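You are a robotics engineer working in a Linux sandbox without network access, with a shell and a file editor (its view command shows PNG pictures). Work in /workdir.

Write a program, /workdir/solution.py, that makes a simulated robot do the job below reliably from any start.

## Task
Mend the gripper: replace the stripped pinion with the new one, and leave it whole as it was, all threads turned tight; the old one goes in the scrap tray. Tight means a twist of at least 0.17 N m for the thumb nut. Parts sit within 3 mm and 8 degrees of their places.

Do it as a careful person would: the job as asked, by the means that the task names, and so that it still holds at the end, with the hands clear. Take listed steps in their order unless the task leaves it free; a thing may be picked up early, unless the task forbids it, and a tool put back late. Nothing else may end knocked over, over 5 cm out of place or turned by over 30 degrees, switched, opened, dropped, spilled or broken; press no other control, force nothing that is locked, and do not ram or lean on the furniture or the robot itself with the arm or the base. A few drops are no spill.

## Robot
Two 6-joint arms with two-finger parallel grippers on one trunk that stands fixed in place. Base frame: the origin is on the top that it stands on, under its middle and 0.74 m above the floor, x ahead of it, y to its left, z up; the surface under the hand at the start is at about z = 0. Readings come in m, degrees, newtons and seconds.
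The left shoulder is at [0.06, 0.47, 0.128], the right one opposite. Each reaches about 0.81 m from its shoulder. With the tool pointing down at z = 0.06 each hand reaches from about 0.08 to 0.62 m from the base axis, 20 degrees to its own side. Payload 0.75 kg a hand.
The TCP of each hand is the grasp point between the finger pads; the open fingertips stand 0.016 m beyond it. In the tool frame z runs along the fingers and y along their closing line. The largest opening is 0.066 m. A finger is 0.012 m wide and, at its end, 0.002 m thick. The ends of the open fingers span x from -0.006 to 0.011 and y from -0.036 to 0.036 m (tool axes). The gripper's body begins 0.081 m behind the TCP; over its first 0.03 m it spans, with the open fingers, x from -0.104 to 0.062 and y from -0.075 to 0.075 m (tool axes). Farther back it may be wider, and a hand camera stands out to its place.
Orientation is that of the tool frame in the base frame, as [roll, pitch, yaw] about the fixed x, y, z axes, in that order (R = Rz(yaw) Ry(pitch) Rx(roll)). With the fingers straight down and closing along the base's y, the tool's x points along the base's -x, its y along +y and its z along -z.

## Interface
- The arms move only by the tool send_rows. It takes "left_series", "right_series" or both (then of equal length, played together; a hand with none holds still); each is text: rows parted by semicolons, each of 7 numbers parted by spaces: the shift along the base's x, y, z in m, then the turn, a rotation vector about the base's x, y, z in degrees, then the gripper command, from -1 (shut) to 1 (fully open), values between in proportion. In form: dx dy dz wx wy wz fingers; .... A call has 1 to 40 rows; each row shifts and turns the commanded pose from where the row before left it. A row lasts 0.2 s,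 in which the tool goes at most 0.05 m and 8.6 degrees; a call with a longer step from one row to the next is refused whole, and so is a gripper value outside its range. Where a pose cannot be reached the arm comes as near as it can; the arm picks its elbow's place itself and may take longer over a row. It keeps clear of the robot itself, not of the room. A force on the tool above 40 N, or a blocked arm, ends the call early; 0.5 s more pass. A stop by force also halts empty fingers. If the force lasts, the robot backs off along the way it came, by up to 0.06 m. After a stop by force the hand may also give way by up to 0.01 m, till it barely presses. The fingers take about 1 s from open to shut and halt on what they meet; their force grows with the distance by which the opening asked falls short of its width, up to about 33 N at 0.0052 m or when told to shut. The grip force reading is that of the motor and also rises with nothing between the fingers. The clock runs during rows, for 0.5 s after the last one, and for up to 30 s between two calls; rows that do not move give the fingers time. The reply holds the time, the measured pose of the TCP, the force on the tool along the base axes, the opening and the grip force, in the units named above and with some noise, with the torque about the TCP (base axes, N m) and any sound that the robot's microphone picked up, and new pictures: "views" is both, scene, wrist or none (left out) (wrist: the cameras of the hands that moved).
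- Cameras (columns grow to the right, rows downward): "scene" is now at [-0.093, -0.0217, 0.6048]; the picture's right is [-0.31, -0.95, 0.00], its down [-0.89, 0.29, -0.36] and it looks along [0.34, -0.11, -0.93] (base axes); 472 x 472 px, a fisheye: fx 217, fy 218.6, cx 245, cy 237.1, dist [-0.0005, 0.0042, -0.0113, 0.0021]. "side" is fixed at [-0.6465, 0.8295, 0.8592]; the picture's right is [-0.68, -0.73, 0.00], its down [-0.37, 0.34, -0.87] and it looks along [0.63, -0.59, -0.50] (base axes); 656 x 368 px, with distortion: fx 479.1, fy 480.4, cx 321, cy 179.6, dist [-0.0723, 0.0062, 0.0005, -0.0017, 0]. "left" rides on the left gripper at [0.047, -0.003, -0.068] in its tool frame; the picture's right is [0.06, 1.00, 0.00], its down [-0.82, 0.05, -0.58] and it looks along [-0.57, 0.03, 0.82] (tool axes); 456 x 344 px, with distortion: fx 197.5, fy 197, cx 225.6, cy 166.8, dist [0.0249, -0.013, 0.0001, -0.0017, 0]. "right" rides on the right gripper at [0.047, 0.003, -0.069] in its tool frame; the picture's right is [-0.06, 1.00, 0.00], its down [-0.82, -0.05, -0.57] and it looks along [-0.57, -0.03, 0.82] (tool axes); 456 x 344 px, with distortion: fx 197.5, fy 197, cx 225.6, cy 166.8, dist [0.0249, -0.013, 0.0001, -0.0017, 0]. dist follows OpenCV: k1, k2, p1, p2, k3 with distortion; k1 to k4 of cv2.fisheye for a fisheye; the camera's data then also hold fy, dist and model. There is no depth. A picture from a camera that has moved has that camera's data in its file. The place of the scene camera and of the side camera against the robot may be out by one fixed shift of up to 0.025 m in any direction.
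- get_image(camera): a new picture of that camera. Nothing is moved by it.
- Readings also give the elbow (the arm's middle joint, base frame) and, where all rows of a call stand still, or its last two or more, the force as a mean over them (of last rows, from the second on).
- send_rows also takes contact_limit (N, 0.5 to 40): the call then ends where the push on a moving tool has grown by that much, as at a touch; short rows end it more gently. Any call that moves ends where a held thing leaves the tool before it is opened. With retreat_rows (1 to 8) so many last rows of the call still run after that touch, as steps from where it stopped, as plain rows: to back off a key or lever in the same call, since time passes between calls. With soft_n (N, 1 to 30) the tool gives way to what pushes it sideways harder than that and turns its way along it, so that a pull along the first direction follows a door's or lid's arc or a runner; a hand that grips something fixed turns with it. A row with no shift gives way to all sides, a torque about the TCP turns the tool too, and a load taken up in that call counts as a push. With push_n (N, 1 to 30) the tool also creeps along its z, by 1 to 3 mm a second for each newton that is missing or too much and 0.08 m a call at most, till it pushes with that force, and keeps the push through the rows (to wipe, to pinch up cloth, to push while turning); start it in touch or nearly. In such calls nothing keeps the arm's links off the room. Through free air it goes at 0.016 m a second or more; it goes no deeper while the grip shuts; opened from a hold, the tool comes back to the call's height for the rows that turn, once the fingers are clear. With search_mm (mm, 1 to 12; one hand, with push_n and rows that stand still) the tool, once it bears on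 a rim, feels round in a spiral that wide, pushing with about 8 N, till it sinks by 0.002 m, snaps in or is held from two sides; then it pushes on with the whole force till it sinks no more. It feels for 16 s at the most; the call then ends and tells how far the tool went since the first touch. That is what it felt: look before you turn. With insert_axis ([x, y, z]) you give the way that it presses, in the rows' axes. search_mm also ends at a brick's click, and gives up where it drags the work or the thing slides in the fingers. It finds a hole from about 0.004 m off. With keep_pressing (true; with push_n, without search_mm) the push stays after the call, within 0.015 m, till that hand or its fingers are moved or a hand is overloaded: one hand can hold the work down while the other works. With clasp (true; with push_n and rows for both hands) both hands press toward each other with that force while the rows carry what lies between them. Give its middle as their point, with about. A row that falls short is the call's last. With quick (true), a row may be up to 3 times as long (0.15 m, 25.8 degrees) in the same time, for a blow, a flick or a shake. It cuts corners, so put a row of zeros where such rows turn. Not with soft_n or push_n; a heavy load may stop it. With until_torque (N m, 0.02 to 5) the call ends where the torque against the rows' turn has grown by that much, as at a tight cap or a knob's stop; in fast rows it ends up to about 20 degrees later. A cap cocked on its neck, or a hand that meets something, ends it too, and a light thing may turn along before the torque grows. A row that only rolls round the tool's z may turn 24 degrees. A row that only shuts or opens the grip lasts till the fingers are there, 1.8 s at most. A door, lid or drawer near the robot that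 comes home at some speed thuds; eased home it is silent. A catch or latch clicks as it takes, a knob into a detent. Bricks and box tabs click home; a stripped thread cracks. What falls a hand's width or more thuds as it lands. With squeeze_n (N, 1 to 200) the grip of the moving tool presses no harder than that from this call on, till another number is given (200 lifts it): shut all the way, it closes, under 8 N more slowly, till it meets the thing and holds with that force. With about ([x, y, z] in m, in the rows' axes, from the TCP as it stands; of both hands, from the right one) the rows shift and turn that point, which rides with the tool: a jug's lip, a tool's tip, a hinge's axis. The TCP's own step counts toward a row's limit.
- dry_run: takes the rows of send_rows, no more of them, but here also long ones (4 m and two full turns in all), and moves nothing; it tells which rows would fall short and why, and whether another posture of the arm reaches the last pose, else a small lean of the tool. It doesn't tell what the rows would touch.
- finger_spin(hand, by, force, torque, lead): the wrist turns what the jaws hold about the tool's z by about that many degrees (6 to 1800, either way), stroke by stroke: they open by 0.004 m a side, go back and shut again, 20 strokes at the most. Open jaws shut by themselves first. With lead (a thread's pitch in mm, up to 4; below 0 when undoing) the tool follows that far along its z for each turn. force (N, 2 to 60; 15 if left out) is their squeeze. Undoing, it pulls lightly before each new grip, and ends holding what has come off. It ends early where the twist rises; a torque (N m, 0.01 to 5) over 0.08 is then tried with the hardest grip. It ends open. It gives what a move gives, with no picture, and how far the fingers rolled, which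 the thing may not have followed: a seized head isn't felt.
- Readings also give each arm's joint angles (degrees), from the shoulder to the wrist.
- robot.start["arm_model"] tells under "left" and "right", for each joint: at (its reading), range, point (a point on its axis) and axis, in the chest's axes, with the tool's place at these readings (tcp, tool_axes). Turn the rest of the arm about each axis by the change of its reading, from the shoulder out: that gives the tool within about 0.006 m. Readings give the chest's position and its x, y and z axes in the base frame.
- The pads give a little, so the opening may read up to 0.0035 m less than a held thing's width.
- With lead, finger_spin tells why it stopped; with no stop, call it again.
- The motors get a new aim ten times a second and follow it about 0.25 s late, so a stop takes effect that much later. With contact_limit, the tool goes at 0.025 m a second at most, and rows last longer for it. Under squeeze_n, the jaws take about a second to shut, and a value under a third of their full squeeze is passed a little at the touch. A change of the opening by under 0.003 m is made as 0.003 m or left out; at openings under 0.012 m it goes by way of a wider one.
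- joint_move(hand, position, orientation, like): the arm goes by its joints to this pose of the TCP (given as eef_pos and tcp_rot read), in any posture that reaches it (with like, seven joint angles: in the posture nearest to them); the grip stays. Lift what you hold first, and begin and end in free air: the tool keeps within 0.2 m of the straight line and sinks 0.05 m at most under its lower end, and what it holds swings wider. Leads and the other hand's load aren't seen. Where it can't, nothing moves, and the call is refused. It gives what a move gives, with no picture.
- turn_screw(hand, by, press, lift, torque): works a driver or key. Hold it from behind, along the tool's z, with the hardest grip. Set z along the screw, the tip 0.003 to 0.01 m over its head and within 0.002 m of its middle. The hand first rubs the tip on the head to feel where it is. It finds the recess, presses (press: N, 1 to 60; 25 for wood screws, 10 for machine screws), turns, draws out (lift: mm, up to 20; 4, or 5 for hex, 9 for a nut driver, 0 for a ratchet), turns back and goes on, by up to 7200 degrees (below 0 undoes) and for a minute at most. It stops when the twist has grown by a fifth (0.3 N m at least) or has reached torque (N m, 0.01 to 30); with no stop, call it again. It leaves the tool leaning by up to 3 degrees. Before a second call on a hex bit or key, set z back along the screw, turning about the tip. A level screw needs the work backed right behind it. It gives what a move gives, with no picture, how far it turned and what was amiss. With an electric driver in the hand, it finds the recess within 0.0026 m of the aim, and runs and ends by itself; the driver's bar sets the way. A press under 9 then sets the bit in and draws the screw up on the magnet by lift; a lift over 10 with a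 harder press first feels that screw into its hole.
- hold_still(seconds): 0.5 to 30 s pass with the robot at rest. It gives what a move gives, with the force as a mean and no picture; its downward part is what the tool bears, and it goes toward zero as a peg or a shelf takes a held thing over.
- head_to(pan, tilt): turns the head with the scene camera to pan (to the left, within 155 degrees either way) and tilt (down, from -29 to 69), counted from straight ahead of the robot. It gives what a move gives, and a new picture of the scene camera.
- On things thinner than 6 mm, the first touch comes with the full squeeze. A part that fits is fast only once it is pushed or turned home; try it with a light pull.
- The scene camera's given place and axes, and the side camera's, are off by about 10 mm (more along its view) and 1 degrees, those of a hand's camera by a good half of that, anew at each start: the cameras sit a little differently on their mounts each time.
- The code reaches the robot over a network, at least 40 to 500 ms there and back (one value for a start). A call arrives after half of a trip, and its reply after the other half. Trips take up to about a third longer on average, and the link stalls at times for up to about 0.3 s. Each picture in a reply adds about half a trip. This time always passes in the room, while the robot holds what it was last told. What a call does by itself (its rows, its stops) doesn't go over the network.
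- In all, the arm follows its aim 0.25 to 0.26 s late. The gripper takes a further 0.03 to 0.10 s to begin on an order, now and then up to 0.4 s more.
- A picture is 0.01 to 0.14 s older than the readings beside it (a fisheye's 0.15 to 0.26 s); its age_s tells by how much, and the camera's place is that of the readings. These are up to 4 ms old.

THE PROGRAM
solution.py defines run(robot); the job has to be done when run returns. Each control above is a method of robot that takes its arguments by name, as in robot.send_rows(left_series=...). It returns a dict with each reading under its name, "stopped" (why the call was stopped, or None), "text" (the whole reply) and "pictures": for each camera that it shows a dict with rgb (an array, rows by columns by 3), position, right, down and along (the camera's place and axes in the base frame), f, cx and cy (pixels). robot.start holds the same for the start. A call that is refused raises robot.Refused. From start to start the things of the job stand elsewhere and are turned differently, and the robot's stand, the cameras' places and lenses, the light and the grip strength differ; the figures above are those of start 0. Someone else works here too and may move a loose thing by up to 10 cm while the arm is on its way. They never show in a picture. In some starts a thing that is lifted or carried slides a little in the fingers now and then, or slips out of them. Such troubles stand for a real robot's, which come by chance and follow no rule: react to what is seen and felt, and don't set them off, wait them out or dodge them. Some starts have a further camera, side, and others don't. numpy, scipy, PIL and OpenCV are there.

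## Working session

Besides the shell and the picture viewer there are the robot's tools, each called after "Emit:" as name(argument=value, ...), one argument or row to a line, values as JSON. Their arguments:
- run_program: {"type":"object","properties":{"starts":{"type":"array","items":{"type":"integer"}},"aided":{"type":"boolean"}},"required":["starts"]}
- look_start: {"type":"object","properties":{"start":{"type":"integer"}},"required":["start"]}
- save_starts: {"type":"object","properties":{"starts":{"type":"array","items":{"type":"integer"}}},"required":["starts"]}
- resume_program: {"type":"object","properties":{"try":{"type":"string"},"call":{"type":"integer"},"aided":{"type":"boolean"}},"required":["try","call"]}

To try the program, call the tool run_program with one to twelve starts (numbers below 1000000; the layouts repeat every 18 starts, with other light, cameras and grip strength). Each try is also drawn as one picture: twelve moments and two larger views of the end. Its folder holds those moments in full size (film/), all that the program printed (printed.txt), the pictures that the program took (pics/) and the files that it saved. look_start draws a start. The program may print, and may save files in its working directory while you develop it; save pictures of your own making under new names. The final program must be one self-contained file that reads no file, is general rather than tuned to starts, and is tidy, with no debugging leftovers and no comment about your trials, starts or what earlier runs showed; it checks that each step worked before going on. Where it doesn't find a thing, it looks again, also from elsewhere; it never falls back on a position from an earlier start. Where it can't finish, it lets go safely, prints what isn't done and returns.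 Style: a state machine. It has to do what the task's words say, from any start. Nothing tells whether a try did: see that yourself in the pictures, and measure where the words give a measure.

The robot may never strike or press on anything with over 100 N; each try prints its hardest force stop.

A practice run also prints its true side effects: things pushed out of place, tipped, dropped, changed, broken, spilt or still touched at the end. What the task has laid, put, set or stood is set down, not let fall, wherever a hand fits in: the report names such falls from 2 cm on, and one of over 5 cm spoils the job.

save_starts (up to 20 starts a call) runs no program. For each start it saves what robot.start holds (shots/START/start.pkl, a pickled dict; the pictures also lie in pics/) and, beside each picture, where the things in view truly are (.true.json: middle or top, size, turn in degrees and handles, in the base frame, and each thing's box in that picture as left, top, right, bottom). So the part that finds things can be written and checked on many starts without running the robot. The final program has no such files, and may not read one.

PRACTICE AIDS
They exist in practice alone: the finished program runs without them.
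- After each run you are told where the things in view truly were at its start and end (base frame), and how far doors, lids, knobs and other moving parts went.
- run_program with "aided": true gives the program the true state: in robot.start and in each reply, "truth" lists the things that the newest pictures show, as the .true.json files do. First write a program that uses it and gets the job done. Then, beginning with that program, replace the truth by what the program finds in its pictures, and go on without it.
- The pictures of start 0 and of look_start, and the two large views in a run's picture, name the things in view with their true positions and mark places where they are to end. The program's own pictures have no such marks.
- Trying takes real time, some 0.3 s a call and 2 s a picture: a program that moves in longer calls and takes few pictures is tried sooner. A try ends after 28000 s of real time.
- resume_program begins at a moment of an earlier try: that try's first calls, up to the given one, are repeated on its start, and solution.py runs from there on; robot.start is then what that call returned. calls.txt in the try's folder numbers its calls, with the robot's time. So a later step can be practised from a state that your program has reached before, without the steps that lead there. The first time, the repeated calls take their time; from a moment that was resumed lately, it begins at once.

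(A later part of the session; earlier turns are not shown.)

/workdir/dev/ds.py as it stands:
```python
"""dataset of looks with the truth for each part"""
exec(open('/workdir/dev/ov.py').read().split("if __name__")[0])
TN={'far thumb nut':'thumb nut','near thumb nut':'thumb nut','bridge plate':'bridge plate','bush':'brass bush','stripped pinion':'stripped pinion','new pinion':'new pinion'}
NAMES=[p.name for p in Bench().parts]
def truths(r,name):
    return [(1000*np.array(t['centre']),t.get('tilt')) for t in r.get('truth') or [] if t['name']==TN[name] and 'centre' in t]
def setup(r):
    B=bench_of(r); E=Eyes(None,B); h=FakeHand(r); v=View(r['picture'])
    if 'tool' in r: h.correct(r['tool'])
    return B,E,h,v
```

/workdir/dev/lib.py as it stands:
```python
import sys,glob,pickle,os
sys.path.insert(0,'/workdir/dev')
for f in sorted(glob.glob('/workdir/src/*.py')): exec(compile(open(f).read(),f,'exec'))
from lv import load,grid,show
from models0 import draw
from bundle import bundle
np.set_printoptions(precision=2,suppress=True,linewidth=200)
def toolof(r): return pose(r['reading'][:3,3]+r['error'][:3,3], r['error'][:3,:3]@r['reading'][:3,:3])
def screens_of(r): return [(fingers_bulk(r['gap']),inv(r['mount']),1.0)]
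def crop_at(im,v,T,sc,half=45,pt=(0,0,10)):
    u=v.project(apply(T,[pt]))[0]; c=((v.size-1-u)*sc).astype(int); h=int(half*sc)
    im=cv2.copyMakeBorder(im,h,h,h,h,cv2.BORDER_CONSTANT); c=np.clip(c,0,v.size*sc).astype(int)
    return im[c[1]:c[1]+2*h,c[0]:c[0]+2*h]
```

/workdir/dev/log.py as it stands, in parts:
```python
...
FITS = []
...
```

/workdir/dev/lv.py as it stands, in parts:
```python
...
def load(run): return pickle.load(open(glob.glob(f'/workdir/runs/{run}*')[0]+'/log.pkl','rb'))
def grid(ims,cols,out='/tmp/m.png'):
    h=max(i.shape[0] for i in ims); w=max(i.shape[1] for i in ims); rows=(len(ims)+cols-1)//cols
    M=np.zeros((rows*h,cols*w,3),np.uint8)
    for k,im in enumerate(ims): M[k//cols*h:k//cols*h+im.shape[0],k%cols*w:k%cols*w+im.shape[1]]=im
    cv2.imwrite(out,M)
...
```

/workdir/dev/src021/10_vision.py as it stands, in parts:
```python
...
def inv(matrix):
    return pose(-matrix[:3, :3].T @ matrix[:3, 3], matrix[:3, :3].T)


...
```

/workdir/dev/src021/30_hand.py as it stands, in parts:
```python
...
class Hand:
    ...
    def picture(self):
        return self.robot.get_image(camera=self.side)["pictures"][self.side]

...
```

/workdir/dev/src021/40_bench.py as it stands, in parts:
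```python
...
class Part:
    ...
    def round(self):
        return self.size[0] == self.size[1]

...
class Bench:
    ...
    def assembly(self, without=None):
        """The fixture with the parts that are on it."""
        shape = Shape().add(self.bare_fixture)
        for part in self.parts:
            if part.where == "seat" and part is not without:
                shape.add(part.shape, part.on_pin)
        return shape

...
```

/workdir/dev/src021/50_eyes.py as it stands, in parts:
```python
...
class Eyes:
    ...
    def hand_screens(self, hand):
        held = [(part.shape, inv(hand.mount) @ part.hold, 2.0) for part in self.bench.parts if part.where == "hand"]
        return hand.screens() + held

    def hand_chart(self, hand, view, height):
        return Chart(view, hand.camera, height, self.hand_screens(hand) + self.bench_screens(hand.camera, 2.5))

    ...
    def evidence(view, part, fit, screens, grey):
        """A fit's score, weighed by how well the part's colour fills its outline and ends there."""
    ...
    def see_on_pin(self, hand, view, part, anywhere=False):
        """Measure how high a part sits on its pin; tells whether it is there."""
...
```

```bash
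cd /workdir; sed -n 290,540p src/60_job.py; cat dev/log.py; cat dev/exp5.py
```

```text
            view = self.look()
            part.pose = hand.camera @ seen_so
            if not self.eyes.see_again(hand, view, part, 24 if rise == 90 else 12) or distance(was, part.pose) > 25:
                raise Trouble(f"the {part.name} isn't where it was")
        hand.settle(part.pose @ grip, 0.9)
        self.shut_on(part)
        return self.lift

    def lift(self):
        hand, part = self.hand, self.part
        on_pin = part.pin_top - apply(hand.tool, part.hold[:3, 3])[2] if part.where == "seat" else 0
        part.where = "hand"
        if not hand.pull(max(on_pin, 0) + 10):
            raise Trouble(f"the {part.name} is stuck")
        hand.move(shifted(hand.tool, 20 * Z), 6)
        return self.carry

    def carry(self):
        """Go on with the held part; one that lies badly in the fingers is put down, to be taken anew."""
        seen = self.check_hold(self.look())
        if self.goal == "tray":
            return self.scrap
        return self.fit if self.goal == "seat" and seen and tilt(self.part.hold, -Z) < 9 else self.park

    def holding(self):
        return self.part.where == "hand" and self.hand.grip < 0 and self.hand.gap > self.part.width - 4.5

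    def check_hold(self, view):
        """Tells whether the picture shows how the part lies in the fingers."""
        if not self.holding():
            raise Trouble(f"the {self.part.name} has slipped out")
        return self.eyes.see_hold(self.hand, view, self.part)

    # ------------------------------------------------------------ states: putting a part down

    def upright(self, part, place, yaws):
        """The held part's pose at this place: as upright as the hand can lean, and turned as suits the hand best."""
        fingers = part.hold[2, :3]
        rest = rot(max(tilt(part.hold, -Z) - LEAN, 0) * unit(np.cross(fingers, -Z)))
        poses = [part.resting(place, rot(yaw * Z) @ rest) for yaw in yaws]
        index, _ = self.best(self.hand, [where @ inv(part.hold) for where in poses], 0, part.opening, part)
        return None if index is None else poses[index]

    def free_spot(self, part):
        """A pose on the bare table, near the fixture, with room for the part and the hand."""
        self.eyes.overview()
        room = self.eyes.scene_chart().free_room()
        for other in self.bench.parts:
            if other.where == "loose":
                room = np.minimum(room, np.linalg.norm(CELLS - other.middle[:2], axis=2) - other.size[0] / 2)
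        from_shoulder = np.linalg.norm(CELLS - self.hand.shoulder[:2], axis=2)
        wanted = part.size[0] / 2 + 45
        cost = (np.linalg.norm(CELLS - self.bench.fixture[:2, 3], axis=2) + 25 * np.maximum(wanted - room, 0)
                + 3 * np.maximum(abs(from_shoulder - 350) - 100, 0) + 6 * np.maximum(110 - CELLS[..., 0], 0))
        cost[room < wanted - 22] = np.inf
        for _ in range(40):
            place = CELLS[np.unravel_index(cost.argmin(), cost.shape)]
            where = self.upright(part, (*place, 0), YAWS[::3]) if np.isfinite(cost.min()) else None
            if where is not None and self.bench.crowding([where @ inv(part.hold)], part.opening, part)[0] < 6:
                return where
            cost[np.linalg.norm(CELLS - place, axis=2) < 25] = np.inf
        raise Trouble(f"there is no room for the {part.name}")

    def set_down(self, where):
        """Lower the held part till it rests on something, let go of it, and see how it lies."""
        hand, part = self.hand, self.part
        self.travel(hand, shifted(where @ inv(part.hold), 45 * Z))
        self.check_hold(self.look())
        hand.move(shifted(where @ inv(part.hold), 14 * Z), 6)
        if hand.feel(-42, 2):
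            raise Trouble(f"nothing takes the weight of the {part.name}")
        part.pose, part.where = hand.tool @ part.hold, "loose"
        self.let_go(25)
        if tilt(where) > 3 or not self.eyes.see_again(hand, self.look(), part):
            part.where = "lost"
            self.search(part)

    def let_go(self, rise):
        self.hand.ease()
        self.hand.open_to(self.part.opening - 2)
        self.hand.move(shifted(self.hand.tool, rise * Z), 5)

    def park(self):
        self.hand.move(at_height(self.hand.tool, TRANSIT), 12)
        self.set_down(self.free_spot(self.part))
        self.setbacks += 1
        return self.step_done if self.goal == "loose" else self.choose

    def scrap(self):
        hand, part, bench = self.hand, self.part, self.bench
        hand.move(at_height(hand.tool, TRANSIT), 12)
        if not self.eyes.look_round(self.eyes.find_tray):
            self.rest(hand)
            if not self.eyes.look_round(self.eyes.find_tray):
                raise Trouble("the scrap tray isn't seen")
        where = self.upright(part, apply(bench.tray, TRAY_FLOOR * Z), YAWS)
        if where is None:
            raise Trouble("the hand can't get into the scrap tray")
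        over, aimed_at = shifted(where @ inv(part.hold), 90 * Z), bench.tray
        self.travel(hand, over)
        if not self.eyes.find_tray(hand, self.look()) or distance(aimed_at, bench.tray) > 30:
            raise Trouble("the scrap tray isn't where it was")
        self.set_down(shifted(where, (bench.tray - aimed_at)[:3, 3]))
        self.travel(hand, over)
        if not self.eyes.find_tray(hand, self.look()):
            raise Trouble("the scrap tray isn't seen")
        if (abs(apply(inv(bench.tray), part.middle)) > (*(np.array(TRAY_SIZE) / 2 - 12), 28)).any():
            raise Trouble(f"the {part.name} isn't in the scrap tray")
        part.where = "tray"
        return self.step_done

    def fit(self):
        """Put the held part on its pin and lower it as far as it goes."""
        hand, part, fixture = self.hand, self.part, self.bench.fixture
        rest = THREAD if part in self.bench.nuts else 0.0
        seat = self.upright(part, apply(fixture, part.seat[:3, 3]),
                            heading(fixture) + np.arange(part.spins) * 360 / part.spins)
        if seat is None:
            return self.park
        self.travel(hand, at_height(seat @ inv(part.hold), TRANSIT - 15))
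        for offset in ((0, 0, 0), (0, 0, 0), *circle(0, 0, 0, 1.4, 5)):
            over = shifted(at_height(seat, part.pin_top + 4), offset)
            for above in (11, 0, None):
                if not self.check_hold(self.look_at_fixture()) or tilt(part.hold, -Z) > 12:
                    return self.park
                if above is not None:
                    hand.move(shifted(over, above * Z) @ inv(part.hold), 5)
            hand.settle(over @ inv(part.hold), 0.5, part.hold[:3, 3])
            self.lower(rest)
            for angle in (6, -12, 19, -26) if part.spins == TEETH else ():
                if 1.8 < part.rise < 12:
                    hand.roll(angle, 5)
                    self.lower(rest)
            if part.rise < rest + 1.8:
                part.where = "seat"
                return self.screw if rest else self.release
            hand.pull(part.pin_top + 8 - seat[2, 3] - part.rise)
        raise Trouble(f"the {part.name} doesn't go on")

    def lower(self, rise):
        """Lower the held part along its pin, to that height over its seat if it will go, and measure where it is."""
        hand, part = self.hand, self.part
        hand.feel(part.seat[2, 3] + rise - hand.slack - 4 - (hand.tool @ part.hold)[2, 3])
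        self.check_hold(self.look_at_fixture())
        part.rise = (hand.tool @ part.hold)[2, 3] - part.seat[2, 3]

    def release(self):
        hand, part = self.hand, self.part
        self.let_go(22)
        if not self.eyes.see_on_pin(hand, self.look_at_fixture(), part) or part.rise > 1.5:
            raise Trouble(f"the {part.name} isn't in its seat")
        part.rise = 0.0
        hand.move(at_height(hand.tool, TRANSIT), 10)
        return self.step_done

    def screw(self):
        """Run a nut down by half turns till it meets the plate; one that binds on the way is taken off again."""
        hand, nut = self.hand, self.part
        frictions, binds = [], 0
        for _ in range(30):
            self.regrip_nut(nut, self.stroke_middle() + 90)
            if nut.rise > THREAD - 1.4:
                hand.feel(-1.5)
            step, width = 15 if nut.rise < 1.3 else 36, hand.gap
            for _ in range(180 // step):
                hand.roll(-step)
                frictions.append(hand.twist())
                self.friction = min(np.median(frictions), 0.1)
                if hand.twist() > self.friction + 0.09 or hand.gap < width - 0.8:
                    binds += 1
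                    if nut.rise < 1.3:
                        return self.tighten
                    break
            if binds > 3:
                break
        self.setbacks += 1
        return self.unscrew if self.setbacks <= PATIENCE else self.give_up

    def tighten(self):
        """Turn the nut on by small steps and feel the twist after each; where the fingers slip, take it anew."""
        hand, nut, spare = self.hand, self.part, 0.15
        for _ in range(9):
            self.regrip_nut(nut, self.stroke_middle() + 45)
            width, twists = hand.gap, [0.0]
            while len(twists) < 20 and hand.gap > width - 1.4:
                hand.roll(-3 if twists[-1] > 0.06 else -6)
                twists.append(hand.twist() - self.friction)
                if min(twists[-2:]) >= TIGHT + spare:
                    return self.release
            if max(twists) > TIGHT:
                spare = max(spare - 0.05, 0.05)
        raise Trouble(f"the {nut.name} doesn't get tight")

    # ------------------------------------------------------------ states: setbacks and the end

    def back_off(self):
        """Rise clear of things; a part that is stuck on its pin is left there."""
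        hand, part = self.hand, self.part
        hand.ease()
        if self.holding():
            on_pin = distance(hand.tool @ part.hold, self.bench.fixture @ part.seat) < 5
            if hand.tool[2, 3] < TRANSIT - 30 and not hand.pull(24) and on_pin:
                part.where, part.rise = "seat", (hand.tool @ part.hold)[2, 3] - part.seat[2, 3]
                hand.ease()
        elif part.where == "hand":
            part.where, part.pose = "lost", hand.tool @ part.hold
        if not self.holding() and hand.gap < part.width + 5:
            hand.open_to(part.opening - 2)
        if hand.tool[2, 3] < TRANSIT - 10:
            hand.move(at_height(hand.tool, TRANSIT), 6)
        hand.sync()

    def recover(self):
        """Get clear, and take up the step again from where the part has got to."""
        if self.hand is not None:
            self.back_off()
        if not self.surveyed:
            return self.survey
        return self.carry if self.holding() else self.locate

    def locate(self):
        """Look whether the part is on its pin; if not, it counts as lost."""
        part = self.part
        if part.where == "seat" or (part.pose is not None and distance(part.pose, self.bench.fixture) < 90):
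            self.travel(self.hands[0], self.bench.fixture @ pose((part.seat[0, 3], 0, TRANSIT - 25), DOWN))
            self.hand.open_to(66)
            if self.eyes.see_on_pin(self.hand, self.look_at_fixture(), part, anywhere=True):
                part.where = "seat"
                if self.goal == "seat" and part.rise < 1.5 and part not in self.bench.nuts:
                    part.rise = 0.0
                    return self.step_done
            else:
                part.where, part.pose = "lost", self.bench.fixture @ part.seat
        return self.choose

    def give_up(self):
        """Put down what is held, and get the hands clear."""
        if self.hand is not None:
            self.back_off()
            if self.holding():
                self.set_down(self.free_spot(self.part))
        return self.finish

    def finish(self):
        if self.hand is not None:
            self.rest(self.hand)


def run(robot):
    Job(robot).run()


# ---- dev logging
import pickle, time, traceback, functools
np.set_printoptions(precision=2, suppress=True, linewidth=200)
LOG = []
LOGF = open('log.txt', 'w')
NCALL = [0]
def note(*a):
    print(*a, file=LOGF, flush=True)
def _look2(self):
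    reply = self.robot.get_image(camera=self.side)
    v = View(reply["pictures"][self.side])
    B = JOB[0].bench if JOB else None
    v.rec = dict(picture=reply["pictures"][self.side], side=self.side, reading=self.reading.copy(), error=self.error.copy(), mount=self.mount.copy(), gap=self.gap, truth=reply.get('truth'), t=self.reply['t'], fits=[], n=len(LOG), tag=STATE[0],
                 bench=None if B is None else dict(fixture=B.fixture, leaflet=B.leaflet, tray=B.tray, parts=[(p.where, p.pose, p.rise, p.hold) for p in B.parts]))
    LOG.append(v.rec)
    note('  look', len(LOG)-1, self.side, 't', self.reply['t'])
    if reply.get('truth'):
        note('    truth', [(t['name'][:9], [round(1000*c) for c in t['centre']], t.get('yaw'), t.get('tilt')) for t in reply['truth'] if 'centre' in t and t['name'].split()[-1] in ('nut', 'pinion', 'plate', 'bush', 'spacer')])
    return v
Hand.look = _look2
_take = Hand.take
def _take2(self, reply):
    _take(self, reply)
    s = self.side
    note('    t %.1f' % reply['t'], s[0], 'p', self.tool[:3, 3].round(1), 'r', turn_of(self.tool[:3, :3] @ DOWN.T).round(1), 'gap %.1f' % self.gap, 'gf', reply[s + '_grip_force'], 'F', reply[s + '_wrist_force'], 'tw %.2f' % self.twist(), 'q5', reply[s + '_joint angles'][6], (reply['stopped'] or '')[:150])
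    extra = [l for l in reply['text'].split('\n') if not l.startswith(('t:', 'left_', 'right_', 'chest', 'head pan')) and 'joints allow' not in l and l.strip() and not l.startswith('stopped')]
    if extra: note('      TEXT', ' | '.join(extra))
Hand.take = _take2
def dump():
    pickle.dump(LOG, open('log.pkl', 'wb'))
JOB, STATE = [], ['']
_fit_shape = fit_shape
FITS = []
def fit_shape(view, shape, *a, **k):
    f = _fit_shape(view, shape, *a, **k); FITS.append(f); return f
def _wrap_eye(name):
    f = getattr(Eyes, name)
    def g(self, hand, view, *a, **k):
        FITS.clear(); t0 = time.process_time()
        r = f(self, hand, view, *a, **k)
        part = a[0] if a and isinstance(a[0], Part) else None
        sup = [(round(x.support, 2), x.count) for x in sorted(FITS, key=lambda x: -x.support)[:3]]
        if name == 'track': info = ('err', hand.error[:3, 3], turn_of(hand.error)); T = self.bench.fixture
        elif name == 'see_hold': info = ('hold', part.hold[:3, 3], turn_of(part.hold @ pose(axes=DOWN))); T = hand.tool @ part.hold
        elif name == 'see_on_pin': info = ('rise %.2f' % part.rise,); T = self.bench.fixture @ part.on_pin
        else: info = ('at', part.pose[:3, 3], 'tilt %.1f yaw %.1f' % (tilt(part.pose), heading(part.pose))) if part.pose is not None else (); T = part.pose
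        note('   ', name, part.name if part else '', r, str(sup).replace('np.float64', ''), len(FITS), *info, '%.1fs' % (time.process_time() - t0))
        if T is not None: view.rec['fits'].append((name, part.name if part else 'fixture', r, inv(hand.camera) @ T))
        view.rec['tool'] = hand.tool
        return r
    setattr(Eyes, name, g)
for _n in ('track', 'see_again', 'spot', 'see_on_pin', 'see_hold'): _wrap_eye(_n)
_overview = Eyes.overview
def _overview2(self, pan=0):
    pic = self.robot.head_to(pan=pan, tilt=69)["pictures"]["scene"]; self.scene = View(pic)
    LOG.append(dict(picture=pic, n=len(LOG), side='scene', tag=STATE[0], shift=self.scene_shift, fits=[])); note('  look', len(LOG)-1, 'scene')
Eyes.overview = _overview2
def _snapshot(job):
    B = job.bench
    return dict(t=max(h.reply['t'] for h in job.hands), state=STATE[0], hands=[dict(error=h.error, lead=h.lead.copy(), bias=h.bias.copy(), grip=h.grip, aim=h.aim, mount=h.mount) for h in job.hands],
                hand=None if job.hand is None else job.hands.index(job.hand), plan=[(B.parts.index(p), g) for p, g in job.plan], fixture=B.fixture, leaflet=B.leaflet, tray=B.tray, shift=job.eyes.scene_shift,
                parts=[{k: v for k, v in vars(p).items() if k in ('where', 'pose', 'rise', 'hold')} for p in B.parts], extra={k: v for k, v in vars(job).items() if k in ('friction', 'surveyed')}, calls=NCALL[0])
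SNAPS = []
def _wrap_state(name):
    f = getattr(Job, name)
    @functools.wraps(f)
    def g(self):
        STATE[0] = name; SNAPS.append(_snapshot(self))
        note('STATE', len(SNAPS)-1, name, self.plan[0][0].name if self.plan else '', self.plan[0][1] if self.plan else '', 't', SNAPS[-1]['t'], 'calls', NCALL[0])
        try: return f(self)
        except Exception as e:
            note('TROUBLE', name, repr(e)); raise
    setattr(Job, name, g)
for _n in 'survey register take_off unscrew pick_up lift park scrap fit release screw tighten finish recover give_up locate carry'.split():
    if hasattr(Job, _n): _wrap_state(_n)
class _Counting:
    def __init__(s, robot): s._r = robot
    def __getattr__(s, k):
        v = getattr(s._r, k)
        if k in ('start', 'Refused'): return v
        def g(**kw): NCALL[0] += 1; return v(**kw)
        return g
RESUME = None
def run(robot):
    t0 = time.time()
    try:
        job = Job(_Counting(robot)); JOB.append(job)
        if RESUME:
            s = pickle.load(open(f'/workdir/runs/{RESUME[0]}/snaps.pkl', 'rb'))[RESUME[1]]; B = job.bench
            for h, d in zip(job.hands, s['hands']): vars(h).update(d)
            for p, d in zip(B.parts, s['parts']): vars(p).update(d)
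            job.hand = None if s['hand'] is None else job.hands[s['hand']]; job.plan = [(B.parts[i], g) for i, g in s['plan']]
            B.fixture, B.leaflet, B.tray, job.eyes.scene_shift = s['fixture'], s['leaflet'], s['tray'], s['shift']; vars(job).update(s['extra'])
            NCALL[0] += s['calls']; job.eyes.overview()
            job.survey = getattr(job, RESUME[2] if len(RESUME) > 2 else s['state'])
        job.run()
        print('left', len(job.plan), 'looks', len(LOG), 'calls', NCALL[0], 'real %.0f' % (time.time() - t0), 'cpu %.0f' % time.process_time())
    except Exception:
        note(traceback.format_exc()); print(traceback.format_exc()[-700:])
    finally:
        dump(); pickle.dump(SNAPS, open('snaps.pkl', 'wb'))

# ---- data on dropped parts (practice only)
TN = {'far thumb nut': 'thumb nut', 'near thumb nut': 'thumb nut', 'bridge plate': 'bridge plate', 'bush': 'brass bush', 'stripped pinion': 'stripped pinion', 'new pinion': 'new pinion'}
def _drop(self):
    hand, part, B = self.hand, self.part, self.bench
    rng = np.random.default_rng(int(abs(B.fixture[0, 3] * 1000 + hand.reply['t'] * 10)))
    hand.move(at_height(hand.tool, TRANSIT), 12)
    where = self.free_spot(part); goal = where @ inv(part.hold)
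    over_fixture = rng.random() < 0.35 and hand.side == 'right' and part is not B.plate
    if over_fixture: goal = pose(B.fixture[:3, 3] + (rng.uniform(-40, 40), rng.uniform(-50, 50), 0), DOWN)
    goal = at_height(goal, rng.uniform(175, 205) if over_fixture else rng.uniform(90, 205)) @ pose(axes=rot(rng.normal(0, 5) * Y))
    self.travel(hand, goal); hand.move(goal)
    hand.grip = 0.8; way = rng.normal(0, 3, 3) * (1, 1, 0)
    try: hand.send([np.r_[way, 0, 0, 0]] * 4)
    except Trouble: pass
    part.where, part.pose = 'lost', hand.tool @ part.hold
    note('DROP', part.name, 'from', hand.tool[:3, 3], over_fixture)
    STATE[0] = 'drop ' + part.name
    self.look_down(part.middle[:2], TRANSIT - 25)
    truth = list(LOG[-1].get('truth') or [])
    self.rest(self.hand); self.eyes.overview()
    truth += self.robot.head_to(pan=0, tilt=69)['truth']
    known = [B.place_of(p)[:2, 3] for p in B.nuts if p is not part and p.where != 'lost' and part in B.nuts]
    ts = [t for t in truth if t['name'] == TN[part.name] and 'centre' in t]
    ts = [t for t in ts if all(np.linalg.norm(1000 * np.array(t['centre'][:2]) - k) > 22 for k in known)]
    note('LANDED', part.name, [(t['centre'], t['tilt']) for t in ts[:1]])
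    if ts:
        c = 1000 * np.array(ts[0]['centre'])
        if c[2] > -20:
            part.pose = pose(c - part.size[2] / 2 * Z)
            self.look_down(c[:2] + rng.normal(0, 12, 2), TRANSIT - 25)
            self.look_down(c[:2] + rng.normal(0, 3, 2), c[2] + 55)
            part.where = 'loose'
    return self.step_done
Job.park = Job.scrap = _drop
_init = Job.__init__
def _init2(self, robot):
    _init(self, robot); B = self.bench
    self.plan = [(p, 'loose') for p in (B.new, *B.nuts, B.plate, B.bush, B.old)]
Job.__init__ = _init2
_spot = Eyes.spot
def _ways(part, place, direction):
    for angle in (0, 30):
        for lean in circle(0, 0, 0, angle, 1 + round(14 * np.sin(np.radians(angle)))):
            yield part.resting(place, rot(lean) @ rot(direction * Z))
Eyes.ways_to_lie = staticmethod(_ways)
```

```bash
cd /workdir; cat dev/sup.py; OPENBLAS_NUM_THREADS=1 python3 dev/sup.py 020 021; cat dev/v2.py; ls runs | tail -30; awk 'length>120 {print FILENAME": "FNR": "length}' src/*.py
```

```text
import re,glob,sys,numpy as np
from collections import defaultdict
D=defaultdict(list)
for pat in sys.argv[1:]:
  for run in sorted(glob.glob('/workdir/runs/%s_*'%pat)):
    for l in open(run+'/log.txt'):
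        m=re.match(r'\s+(track|see_again|see_on_pin|see_hold) (.*?) ?(True|False) \[\(\(([\d.]+)\)',l)
        if m: D[m.group(1),m.group(2).replace('far ','').replace('near ','')].append((float(m.group(4)),m.group(3),run[-3:]))
for k,v in sorted(D.items()):
    s=np.array([x[0] for x in v]); print(k,len(v),'fail',sum(x[1]=='False' for x in v),np.percentile(s,[0,1,5,25,50]).round(2),[ (x[0],x[2]) for x in sorted(v)[:6]])
('see_again', 'bridge plate') 134 fail 0 [0.81 0.84 0.88 0.91 0.94] [(0.81, '211'), (0.83, '204'), (0.85, '204'), (0.86, '211'), (0.87, '205'), (0.87, '211')]
('see_again', 'bush') 138 fail 4 [0.57 0.6  0.62 0.72 0.78] [(0.57, '214'), (0.59, '205'), (0.61, '202'), (0.61, '218'), (0.62, '198'), (0.62, '199')]
('see_again', 'new pinion') 250 fail 38 [0.02 0.12 0.19 0.59 0.64] [(0.02, '203'), (0.09, '203'), (0.12, '204'), (0.12, '206'), (0.13, '204'), (0.13, '208')]
('see_again', 'stripped pinion') 24 fail 0 [0.32 0.33 0.37 0.41 0.46] [(0.32, '209'), (0.37, '218'), (0.38, '215'), (0.39, '204'), (0.4, '204'), (0.41, '203')]
('see_again', 'thumb nut') 280 fail 5 [0.   0.55 0.67 0.78 0.85] [(0.0, '212'), (0.0, '212'), (0.52, '215'), (0.56, '215'), (0.57, '200'), (0.59, '218')]
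('see_hold', 'bridge plate') 164 fail 0 [0.49 0.73 0.78 0.83 0.86] [(0.49, '200'), (0.71, '212'), (0.74, '218'), (0.75, '211'), (0.76, '211'), (0.76, '211')]
('see_hold', 'bush') 163 fail 0 [0.45 0.49 0.55 0.63 0.68] [(0.45, '204'), (0.48, '218'), (0.49, '200'), (0.5, '202'), (0.51, '205'), (0.51, '207')]
('see_hold', 'new pinion') 127 fail 4 [0.34 0.38 0.44 0.52 0.61] [(0.34, '215'), (0.37, '215'), (0.39, '203'), (0.39, '204'), (0.43, '199'), (0.43, '205')]
('see_hold', 'stripped pinion') 48 fail 4 [0.29 0.32 0.37 0.45 0.49] [(0.29, '209'), (0.35, '215'), (0.35, '218'), (0.4, '204'), (0.4, '203'), (0.41, '200')]
('see_hold', 'thumb nut') 328 fail 0 [0.46 0.5  0.6  0.67 0.71] [(0.46, '215'), (0.47, '215'), (0.48, '215'), (0.5, '203'), (0.5, '215'), (0.53, '218')]
('see_on_pin', 'bridge plate') 23 fail 0 [0.76 0.76 0.78 0.83 0.86] [(0.76, '212'), (0.78, '211'), (0.8, '208'), (0.82, '202'), (0.82, '205'), (0.83, '201')]
('see_on_pin', 'bush') 24 fail 0 [0.43 0.44 0.46 0.51 0.65] [(0.43, '218'), (0.46, '203'), (0.46, '205'), (0.48, '199'), (0.5, '215'), (0.51, '204')]
('see_on_pin', 'new pinion') 22 fail 0 [0.46 0.47 0.5  0.55 0.6 ] [(0.46, '204'), (0.5, '205'), (0.51, '202'), (0.51, '203'), (0.52, '199'), (0.54, '209')]
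('see_on_pin', 'thumb nut') 1259 fail 0 [0.52 0.58 0.63 0.71 0.76] [(0.52, '208'), (0.55, '203'), (0.55, '203'), (0.55, '203'), (0.55, '215'), (0.55, '215')]
('track', '') 2686 fail 240 [0.36 0.49 0.53 0.59 0.65] [(0.36, '206'), (0.41, '205'), (0.41, '209'), (0.42, '211'), (0.43, '203'), (0.44, '203')]
"""v2.py cols scale run:idx ...  whole pictures"""
exec(open('/workdir/dev/ds.py').read())
cache={}; ims=[]
for a in sys.argv[3:]:
    run,i=a.split(':'); run=run if '_' in run else '019_start'+run
    if run not in cache: cache[run]=load(run)
    im=picture(cache[run][int(i)],float(sys.argv[2]),0); cv2.putText(im,run[-4:],(4,30),0,0.5,(0,255,255),1); ims.append(im)
grid(ims,int(sys.argv[1]))
020_start208
020_start209
021_start201
021_start202
021_start203
021_start204
021_start210
021_start211
021_start212
021_start213
021_start214
021_start215
021_start217
021_start218
022_start220
022_start221
022_start222
022_start223
022_start224
023_start220
023_start221
023_start222
023_start223
023_start224
024_start222
024_start223
024_start225
024_start226
024_start227
024_start228
src/40_bench.py: 113: 126
src/40_bench.py: 116: 124
src/50_eyes.py: 65: 122
src/50_eyes.py: 118: 121
src/60_job.py: 81: 121
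src/60_job.py: 152: 126
```

```bash
cd /workdir; cat dev/ds.py; echo ------; cat dev/t7.py; echo ------; cat dev/t8.py; echo -----; cat dev/lg.sh dev/seg.sh
```

```text
"""dataset of looks with the truth for each part"""
exec(open('/workdir/dev/ov.py').read().split("if __name__")[0])
TN={'far thumb nut':'thumb nut','near thumb nut':'thumb nut','bridge plate':'bridge plate','bush':'brass bush','stripped pinion':'stripped pinion','new pinion':'new pinion'}
NAMES=[p.name for p in Bench().parts]
def truths(r,name):
    return [(1000*np.array(t['centre']),t.get('tilt')) for t in r.get('truth') or [] if t['name']==TN[name] and 'centre' in t]
def setup(r):
    B=bench_of(r); E=Eyes(None,B); h=FakeHand(r); v=View(r['picture'])
    if 'tool' in r: h.correct(r['tool'])
    return B,E,h,v
------
"""t7.py RUN idx...: spot of the new pinion, far or close as the height says"""
exec(open('/workdir/dev/t3.py').read().split("if __name__")[0])
L=load(sys.argv[1]); rng=np.random.default_rng(0)
idx=[int(a) for a in sys.argv[2:]] or [i for i,r in enumerate(L) if any(f[0]=='spot' and f[1]=='new pinion' for f in r['fits'])][:30]
for i in idx: print(i,*try_spot(L[i],5,toolof(L[i])[2,3]<150,rng),flush=True)
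------
"""t8.py RUN idx...: pictures of spot results"""
exec(open('/workdir/dev/t3.py').read().split("if __name__")[0])
L=load(sys.argv[1]); ims=[]
for i in map(int,sys.argv[2:]):
    r=L[i]; B,E,h,v=setup(r); part=B.new; part.where='lost'; close=toolof(r)[2,3]<150
    near=part.middle if close else None
    P=list(E.patches(h,v,part,near)); ok=E.spot(h,v,part,.3,near); print(i,ok,[np.round(p[0]) for p in P])
    ims.append(picture(r,1.2,0,[(part.shape,inv(h.camera)@part.pose,(255,0,255))]*ok+[(leaflet_shape(),inv(h.camera)@B.leaflet,(255,0,0))],logged=False))
grid(ims,3)
-----
#!/bin/bash
# lg.sh RUN [pattern to drop]: condensed log
grep -v "^    t \|^  look\|truth" /workdir/runs/$1*/log.txt | cut -c1-${2:-170}
#!/bin/bash
# seg.sh RUN fromState toState [name pattern for truth]: the log between two STATE numbers
awk "/^STATE $2 /{f=1} /^STATE $3 /{f=0} f" /workdir/runs/$1/log.txt | python3 -c "
import sys,re,ast
pat=sys.argv[1]
for l in sys.stdin:
    l=l.rstrip()
    if l.strip().startswith('truth'):
        t=[x for x in ast.literal_eval(l.strip()[6:]) if pat and pat in x[0]]
        if t: print('    T',*[f'{x[1]} {x[2]} {x[3]}' for x in t])
    elif l.strip().startswith('look'): print(l.split(' t ')[0],end='')
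    else: print(re.sub(r' gf [\d.]+| q5 [-\d.]+|np.float64','',l)[:150])
" "$4"
```

```bash
cd /workdir; cat dev/ov.py | head -60; cat > dev/t9.py <<'EOF'
"""see_on_pin where the part is absent: supports"""
exec(open('/workdir/dev/ds.py').read())
import glob, os
from collections import defaultdict
D=defaultdict(list)
_fs=fit_shape; FITS=[]
def fit_shape(*a,**k):
    f=_fs(*a,**k); FITS.append(f); return f
for run in sorted(glob.glob('/workdir/runs/021_*')):
    L=load(os.path.basename(run))
    for r in L:
        if r['side']=='scene' or r['tag']!='release': continue
        f=[x for x in r['fits'] if x[0]=='see_on_pin']
        if not f: continue
        name=f[0][1]
        nxt={'new pinion':'bush','bush':'bridge plate','bridge plate':'far thumb nut'}.get(name)
        if not nxt: continue
        B,E,h,v=setup(r)
        for p in B.parts:
            if p.name==name: p.rise=0; p.where='seat'
        for nm in {'new pinion':['bush'],'bush':['bridge plate'],'bridge plate':['far thumb nut','near thumb nut']}[name]:
            part=[p for p in B.parts if p.name==nm][0]; part.rise=0
            for anyw in (False,True):
                FITS.clear(); part.rise=0; E.see_on_pin(h,v,part,anyw); b=max(FITS,key=lambda f:f.support)
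                D[nm,anyw].append(round(b.support,2))
for k,v in D.items(): print(k,sorted(v))
EOF
OPENBLAS_NUM_THREADS=1 python3 dev/t9.py | sed 's/np.float64//g'
```

```text
"""ov.py RUN cols scale half idx...: crops round the fingertips with the logged fits drawn (half=0: whole picture)"""
exec(open('/workdir/dev/lib.py').read())
def bench_of(rec):
    B=Bench(); b=rec['bench']; B.fixture,B.leaflet,B.tray=b['fixture'],b['leaflet'],b['tray']
    for p,(w,P,r,h) in zip(B.parts,b['parts']): p.where,p.pose,p.rise,p.hold=w,P,r,h
    return B
class FakeHand(Hand):
    def __init__(s,rec): s.reading,s.error,s.mount,s.gap,s.side=rec['reading'],rec['error'].copy(),rec['mount'],rec['gap'],rec['side']
def picture(rec,sc,half,extra=(),gamma=.6,logged=True):
    v=View(rec['picture']); im=(255*(v.rgb[...,::-1]/255.)**gamma).astype(np.uint8)
    im=cv2.resize(im,None,fx=sc,fy=sc,interpolation=cv2.INTER_CUBIC if sc>1 else cv2.INTER_AREA); items=list(extra)
    if rec['side']!='scene':
        B=bench_of(rec); names={p.name:p.shape for p in B.parts}
        if logged: items+=[(B.bare_fixture if n=='fixture' else names[n],T,(0,255,0) if ok else (0,0,255)) for f,n,ok,T in rec["fits"] if n in names or (n=="fixture" and logged>1)]
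    for shape,T,col in items:
        keep=visible(v,shape,T,screens_of(rec) if rec['side']!='scene' else [])
        for p in v.project(shape.contour(T)[0][keep]): cv2.circle(im,tuple(((p+.5)*sc).astype(int)),0 if sc<3 else 1,col,-1)
    if half and rec['side']!='scene':
        c=((v.project(apply(inv(rec['mount']),[(0,0,18)]))[0])*sc).astype(int); h=int(half*sc)
        im=cv2.copyMakeBorder(im,h,h,h,h,0)[c[1]:c[1]+2*h,c[0]:c[0]+2*h]
    if rec['side']!='scene': im=im[::-1,::-1].copy()
    cv2.putText(im,str(rec['n'])+' '+rec.get('tag',''),(4,14),0,0.5,(0,255,255),1); return im
if __name__=='__main__':
    L=load(sys.argv[1]); idx=[]
    for a in sys.argv[5:]: idx+=list(range(len(L)))[slice(*[int(x) if x else None for x in a.split(':')])] if ':' in a else [int(a)]
    grid([picture(L[i],float(sys.argv[3]),int(sys.argv[4])) for i in idx],int(sys.argv[2]))
('bush', False) [(0.18), (0.23), (0.23), (0.23), (0.25), (0.26), (0.26), (0.28), (0.32), (0.34), (0.35), (0.36)]
('bush', True) [(0.18), (0.23), (0.23), (0.23), (0.25), (0.26), (0.26), (0.28), (0.32), (0.34), (0.34), (0.36)]
('bridge plate', False) [(0.07), (0.08), (0.09), (0.12), (0.14), (0.14), (0.17), (0.17), (0.18), (0.19), (0.19), (0.2)]
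('bridge plate', True) [(0.08), (0.1), (0.11), (0.14), (0.17), (0.17), (0.18), (0.18), (0.19), (0.2), (0.21), (0.25)]
('far thumb nut', False) [(0.05), (0.06), (0.07), (0.08), (0.08), (0.09), (0.09), (0.09), (0.09), (0.1), (0.1), (0.13)]
('far thumb nut', True) [(0.08), (0.08), (0.08), (0.08), (0.09), (0.1), (0.1), (0.1), (0.1), (0.13), (0.15), (0.18)]
('near thumb nut', False) [(0.08), (0.11), (0.11), (0.12), (0.12), (0.13), (0.13), (0.15), (0.17), (0.17), (0.18), (0.21)]
('near thumb nut', True) [(0.09), (0.09), (0.11), (0.11), (0.12), (0.12), (0.12), (0.12), (0.13), (0.14), (0.17), (0.17)]
```

```bash
cd /workdir; cat dev/lib.py | head -30; cat > dev/t10.py <<'EOF'
"""crops of see_on_pin for the bush"""
exec(open('/workdir/dev/ds.py').read())
import glob, os
ims=[]
for run in sys.argv[2:]:
    L=load(run)
    for r in L:
        if r['side']=='scene' or r['tag']!='release': continue
        f=[x for x in r['fits'] if x[0]=='see_on_pin' and x[1]==sys.argv[1]]
        if f:
            ims.append(picture(r,3.5,60)); ims.append(picture(r,3.5,60,logged=False))
grid(ims,4)
EOF
OPENBLAS_NUM_THREADS=1 python3 dev/t10.py bush 021_start218 021_start203 020_start205 021_start215
```

```text
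import sys,glob,pickle,os
sys.path.insert(0,'/workdir/dev')
for f in sorted(glob.glob('/workdir/src/*.py')): exec(compile(open(f).read(),f,'exec'))
from lv import load,grid,show
from models0 import draw
from bundle import bundle
np.set_printoptions(precision=2,suppress=True,linewidth=200)
def toolof(r): return pose(r['reading'][:3,3]+r['error'][:3,3], r['error'][:3,:3]@r['reading'][:3,:3])
def screens_of(r): return [(fingers_bulk(r['gap']),inv(r['mount']),1.0)]
def crop_at(im,v,T,sc,half=45,pt=(0,0,10)):
    u=v.project(apply(T,[pt]))[0]; c=((v.size-1-u)*sc).astype(int); h=int(half*sc)
    im=cv2.copyMakeBorder(im,h,h,h,h,cv2.BORDER_CONSTANT); c=np.clip(c,0,v.size*sc).astype(int)
    return im[c[1]:c[1]+2*h,c[0]:c[0]+2*h]
```

View /tmp/m.png

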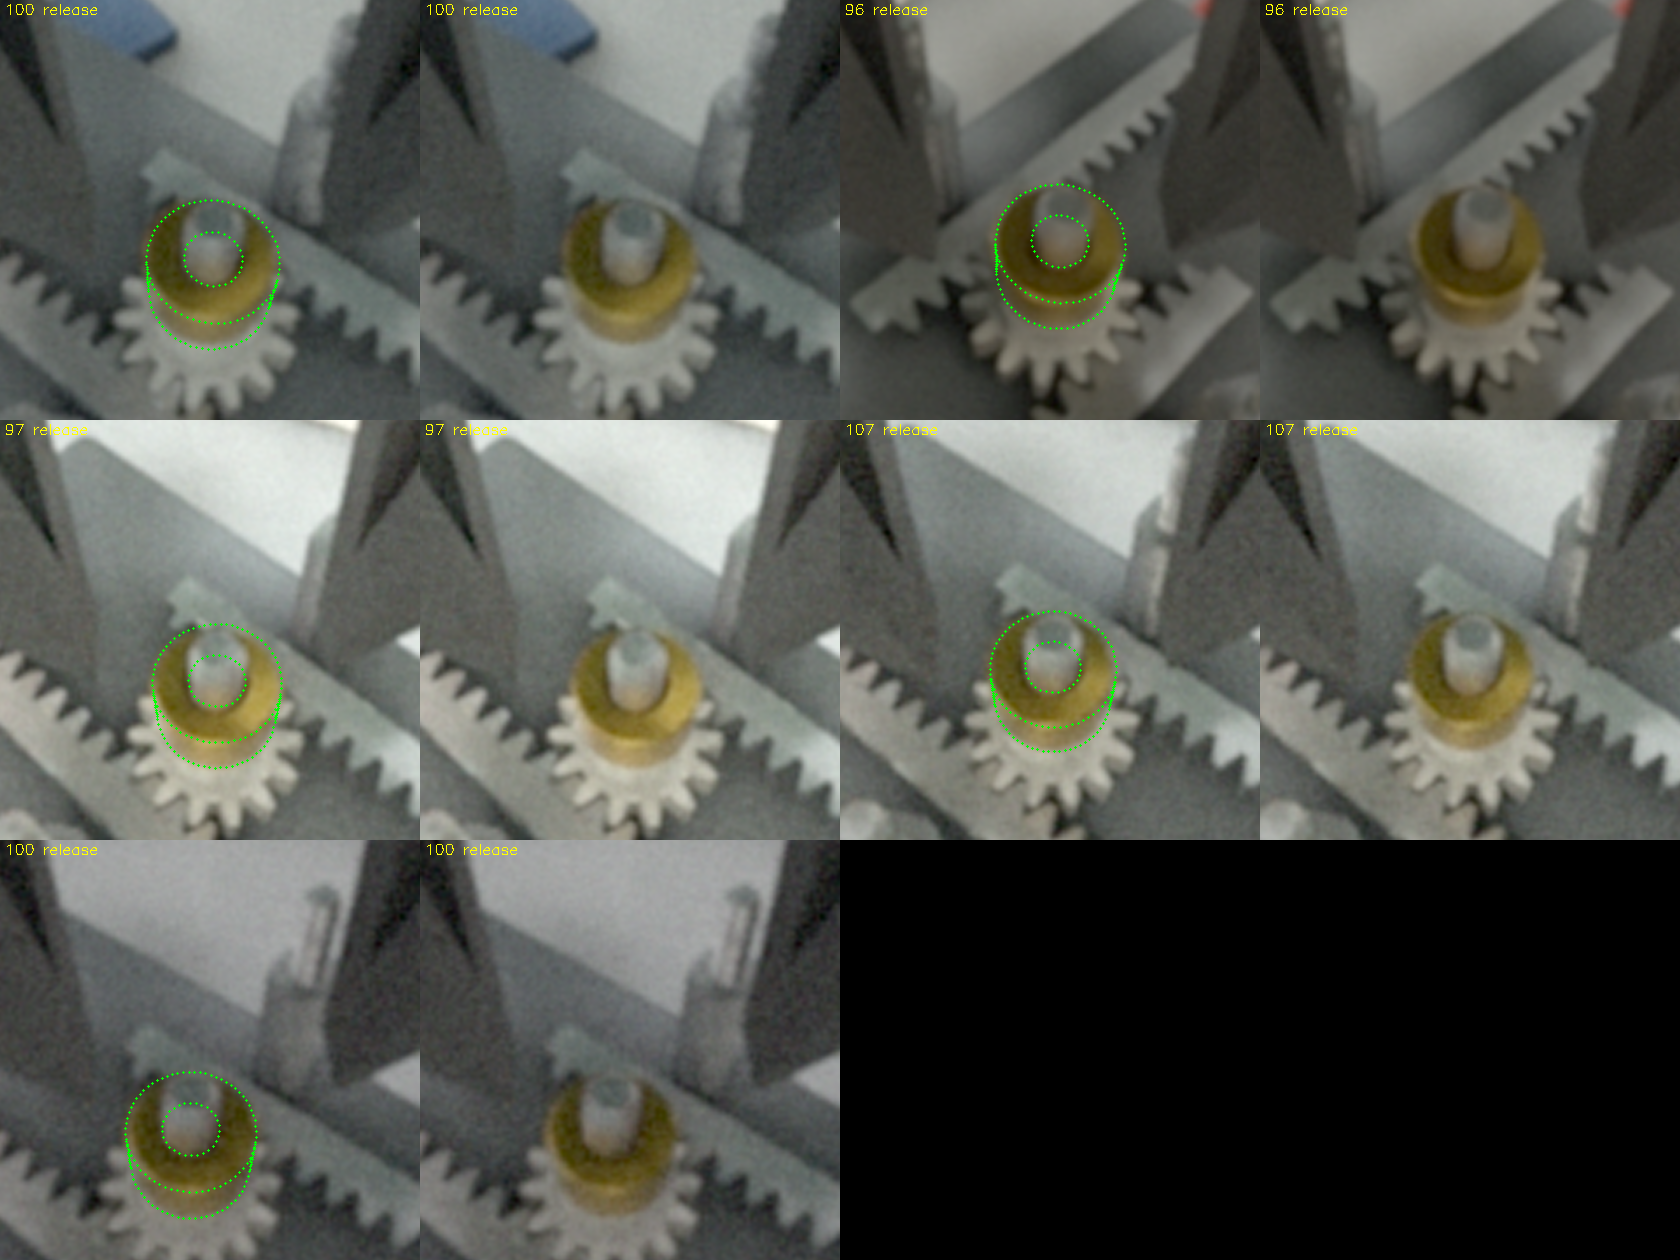

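```bash
cd /workdir; cat > dev/t9.py <<'EOF'
"""see_on_pin where the part is present or absent: supports and evidence"""
exec(open('/workdir/dev/ds.py').read())
import glob, os
from collections import defaultdict
D=defaultdict(list)
_fs=fit_shape; FITS=[]
def fit_shape(*a,**k):
    f=_fs(*a,**k); FITS.append(f); return f
def probe(E,h,v,part):
    FITS.clear(); part.rise=0; ok=E.see_on_pin(h,v,part); b=max(FITS,key=lambda f:f.support)
    screens = E.hand_screens(h) + [(E.bench.assembly(part), inv(h.camera) @ E.bench.fixture, -0.3)]
    ev=E.evidence(v,part,b,screens,E.hand_chart(h,v,0).grey)/part.proof
    return float(round(b.support,2)),float(round(ev,1)),int(ok)
for run in sorted(glob.glob('/workdir/runs/02[01]_*')):
    L=load(os.path.basename(run))
    for r in L:
        if r['side']=='scene' or r['tag']!='release': continue
        f=[x for x in r['fits'] if x[0]=='see_on_pin']
        if not f: continue
        name=f[0][1]
        B,E,h,v=setup(r)
        for p in B.parts:
            if p.name==name: p.rise=0; p.where='seat'; D[name,'there'].append(probe(E,h,v,p)); p.rise=0
        for nm in {'new pinion':['bush'],'bush':['bridge plate'],'bridge plate':['far thumb nut','near thumb nut']}.get(name,[]):
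            D[nm,'absent'].append(probe(E,h,v,[p for p in B.parts if p.name==nm][0]))
for k,v in D.items(): print(k,sorted(v))
EOF
OPENBLAS_NUM_THREADS=1 python3 dev/t9.py
```

```text
('new pinion', 'there') [(0.47, 1.4, 1), (0.5, 1.6, 1), (0.5, 1.8, 1), (0.51, 0.9, 1), (0.52, 2.7, 1), (0.55, 2.6, 1), (0.55, 2.9, 1), (0.57, 2.6, 1), (0.57, 2.9, 1), (0.58, 2.7, 1), (0.6, 2.5, 1), (0.6, 3.0, 1), (0.62, 3.0, 1), (0.63, 3.0, 1), (0.64, 3.0, 1), (0.66, 3.3, 1), (0.68, 3.4, 1), (0.69, 3.4, 1), (0.7, 3.3, 1), (0.7, 3.5, 1), (0.71, 3.5, 1), (0.73, 3.7, 1)]
('bush', 'absent') [(0.18, 0.0, 0), (0.21, 0.0, 0), (0.23, 0.0, 0), (0.23, 0.0, 0), (0.23, 0.0, 0), (0.24, 0.0, 0), (0.24, 0.0, 0), (0.25, 0.0, 0), (0.25, 0.0, 0), (0.26, 0.0, 0), (0.26, 0.0, 0), (0.27, 0.0, 0), (0.28, 0.0, 0), (0.29, 0.0, 0), (0.29, 0.0, 0), (0.31, 0.0, 0), (0.32, 0.0, 0), (0.34, 0.0, 0), (0.35, 0.0, 0), (0.35, 0.0, 0), (0.36, 0.0, 0), (0.38, 0.0, 0)]
('bush', 'there') [(0.37, 1.0, 0), (0.47, 1.4, 1), (0.47, 1.5, 1), (0.48, 1.4, 1), (0.48, 1.5, 1), (0.48, 1.7, 1), (0.5, 1.5, 1), (0.57, 2.1, 1), (0.6, 2.2, 1), (0.63, 2.2, 1), (0.64, 2.7, 1), (0.65, 2.3, 1), (0.69, 2.4, 1), (0.69, 2.5, 1), (0.72, 2.6, 1), (0.73, 3.1, 1), (0.76, 3.3, 1), (0.77, 2.8, 1), (0.78, 3.1, 1), (0.78, 3.3, 1), (0.8, 3.3, 1), (0.82, 3.6, 1), (0.86, 3.7, 1)]
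('bridge plate', 'absent') [(0.06, 0.0, 0), (0.06, 0.0, 0), (0.07, 0.0, 0), (0.08, 0.0, 0), (0.09, 0.0, 0), (0.09, 0.0, 0), (0.09, 0.0, 0), (0.09, 0.0, 0), (0.11, 0.0, 0), (0.11, 0.0, 0), (0.12, 0.0, 0), (0.12, 0.0, 0), (0.14, 0.0, 0), (0.14, 0.0, 0), (0.17, 0.0, 0), (0.17, 0.0, 0), (0.17, 0.0, 0), (0.18, 0.0, 0), (0.19, 0.0, 0), (0.19, 0.0, 0), (0.2, 0.0, 0), (0.21, 0.0, 0), (0.22, 0.0, 0)]
('bridge plate', 'there') [(0.75, 2.3, 1), (0.78, 2.5, 1), (0.8, 2.4, 1), (0.82, 2.2, 1), (0.82, 2.5, 1), (0.83, 2.5, 1), (0.84, 2.5, 1), (0.84, 2.6, 1), (0.85, 2.3, 1), (0.85, 2.5, 1), (0.85, 2.7, 1), (0.86, 2.6, 1), (0.86, 2.7, 1), (0.87, 2.7, 1), (0.88, 2.4, 1), (0.88, 2.7, 1), (0.88, 2.8, 1), (0.88, 2.8, 1), (0.89, 2.3, 1), (0.89, 2.8, 1), (0.91, 3.1, 1), (0.92, 2.6, 1)]
('far thumb nut', 'absent') [(0.04, 0.0, 0), (0.04, 0.0, 0), (0.05, 0.0, 0), (0.06, 0.0, 0), (0.06, 0.0, 0), (0.07, 0.0, 0), (0.07, 0.0, 0), (0.07, 0.0, 0), (0.07, 0.0, 0), (0.07, 0.0, 0), (0.07, 0.0, 0), (0.08, 0.0, 0), (0.08, 0.0, 0), (0.09, 0.0, 0), (0.09, 0.0, 0), (0.09, 0.0, 0), (0.09, 0.0, 0), (0.09, 0.0, 0), (0.1, 0.0, 0), (0.1, 0.0, 0), (0.12, 0.0, 0), (0.13, 0.0, 0)]
('near thumb nut', 'absent') [(0.08, 0.0, 0), (0.11, 0.0, 0), (0.11, 0.0, 0), (0.11, 0.0, 0), (0.12, 0.0, 0), (0.12, 0.0, 0), (0.13, 0.0, 0), (0.13, 0.0, 0), (0.13, 0.0, 0), (0.14, 0.0, 0), (0.14, 0.0, 0), (0.14, 0.0, 0), (0.15, 0.0, 0), (0.15, 0.0, 0), (0.16, 0.0, 0), (0.17, 0.0, 0), (0.17, 0.0, 0), (0.18, 0.0, 0), (0.18, 0.0, 0), (0.19, 0.0, 0), (0.21, 0.0, 0), (0.25, 0.0, 0)]
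('far thumb nut', 'there') [(0.65, 0.0, 1), (0.65, 0.7, 1), (0.66, 0.5, 1), (0.66, 0.6, 1), (0.69, 0.4, 1), (0.69, 0.7, 1), (0.72, 0.7, 1), (0.72, 0.8, 1), (0.73, 0.6, 1), (0.74, 0.6, 1), (0.75, 0.9, 1), (0.76, 0.0, 1), (0.76, 0.0, 1), (0.76, 0.5, 1), (0.76, 0.6, 1), (0.79, 0.8, 1), (0.8, 0.9, 1), (0.82, 1.2, 1), (0.83, 0.8, 1), (0.83, 1.0, 1), (0.84, 0.5, 1), (0.87, 1.1, 1)]
('near thumb nut', 'there') [(0.56, 1.2, 1), (0.6, 0.0, 1), (0.6, 0.0, 1), (0.63, 0.9, 1), (0.63, 1.3, 1), (0.65, 1.3, 1), (0.66, 1.5, 1), (0.67, 1.8, 1), (0.68, 1.4, 1), (0.68, 1.5, 1), (0.71, 1.3, 1), (0.74, 0.0, 1), (0.74, 1.4, 1), (0.74, 1.9, 1), (0.76, 1.8, 1), (0.79, 1.4, 1), (0.8, 1.6, 1), (0.8, 1.7, 1), (0.8, 1.8, 1), (0.8, 1.8, 1), (0.8, 1.8, 1), (0.84, 2.2, 1)]
```

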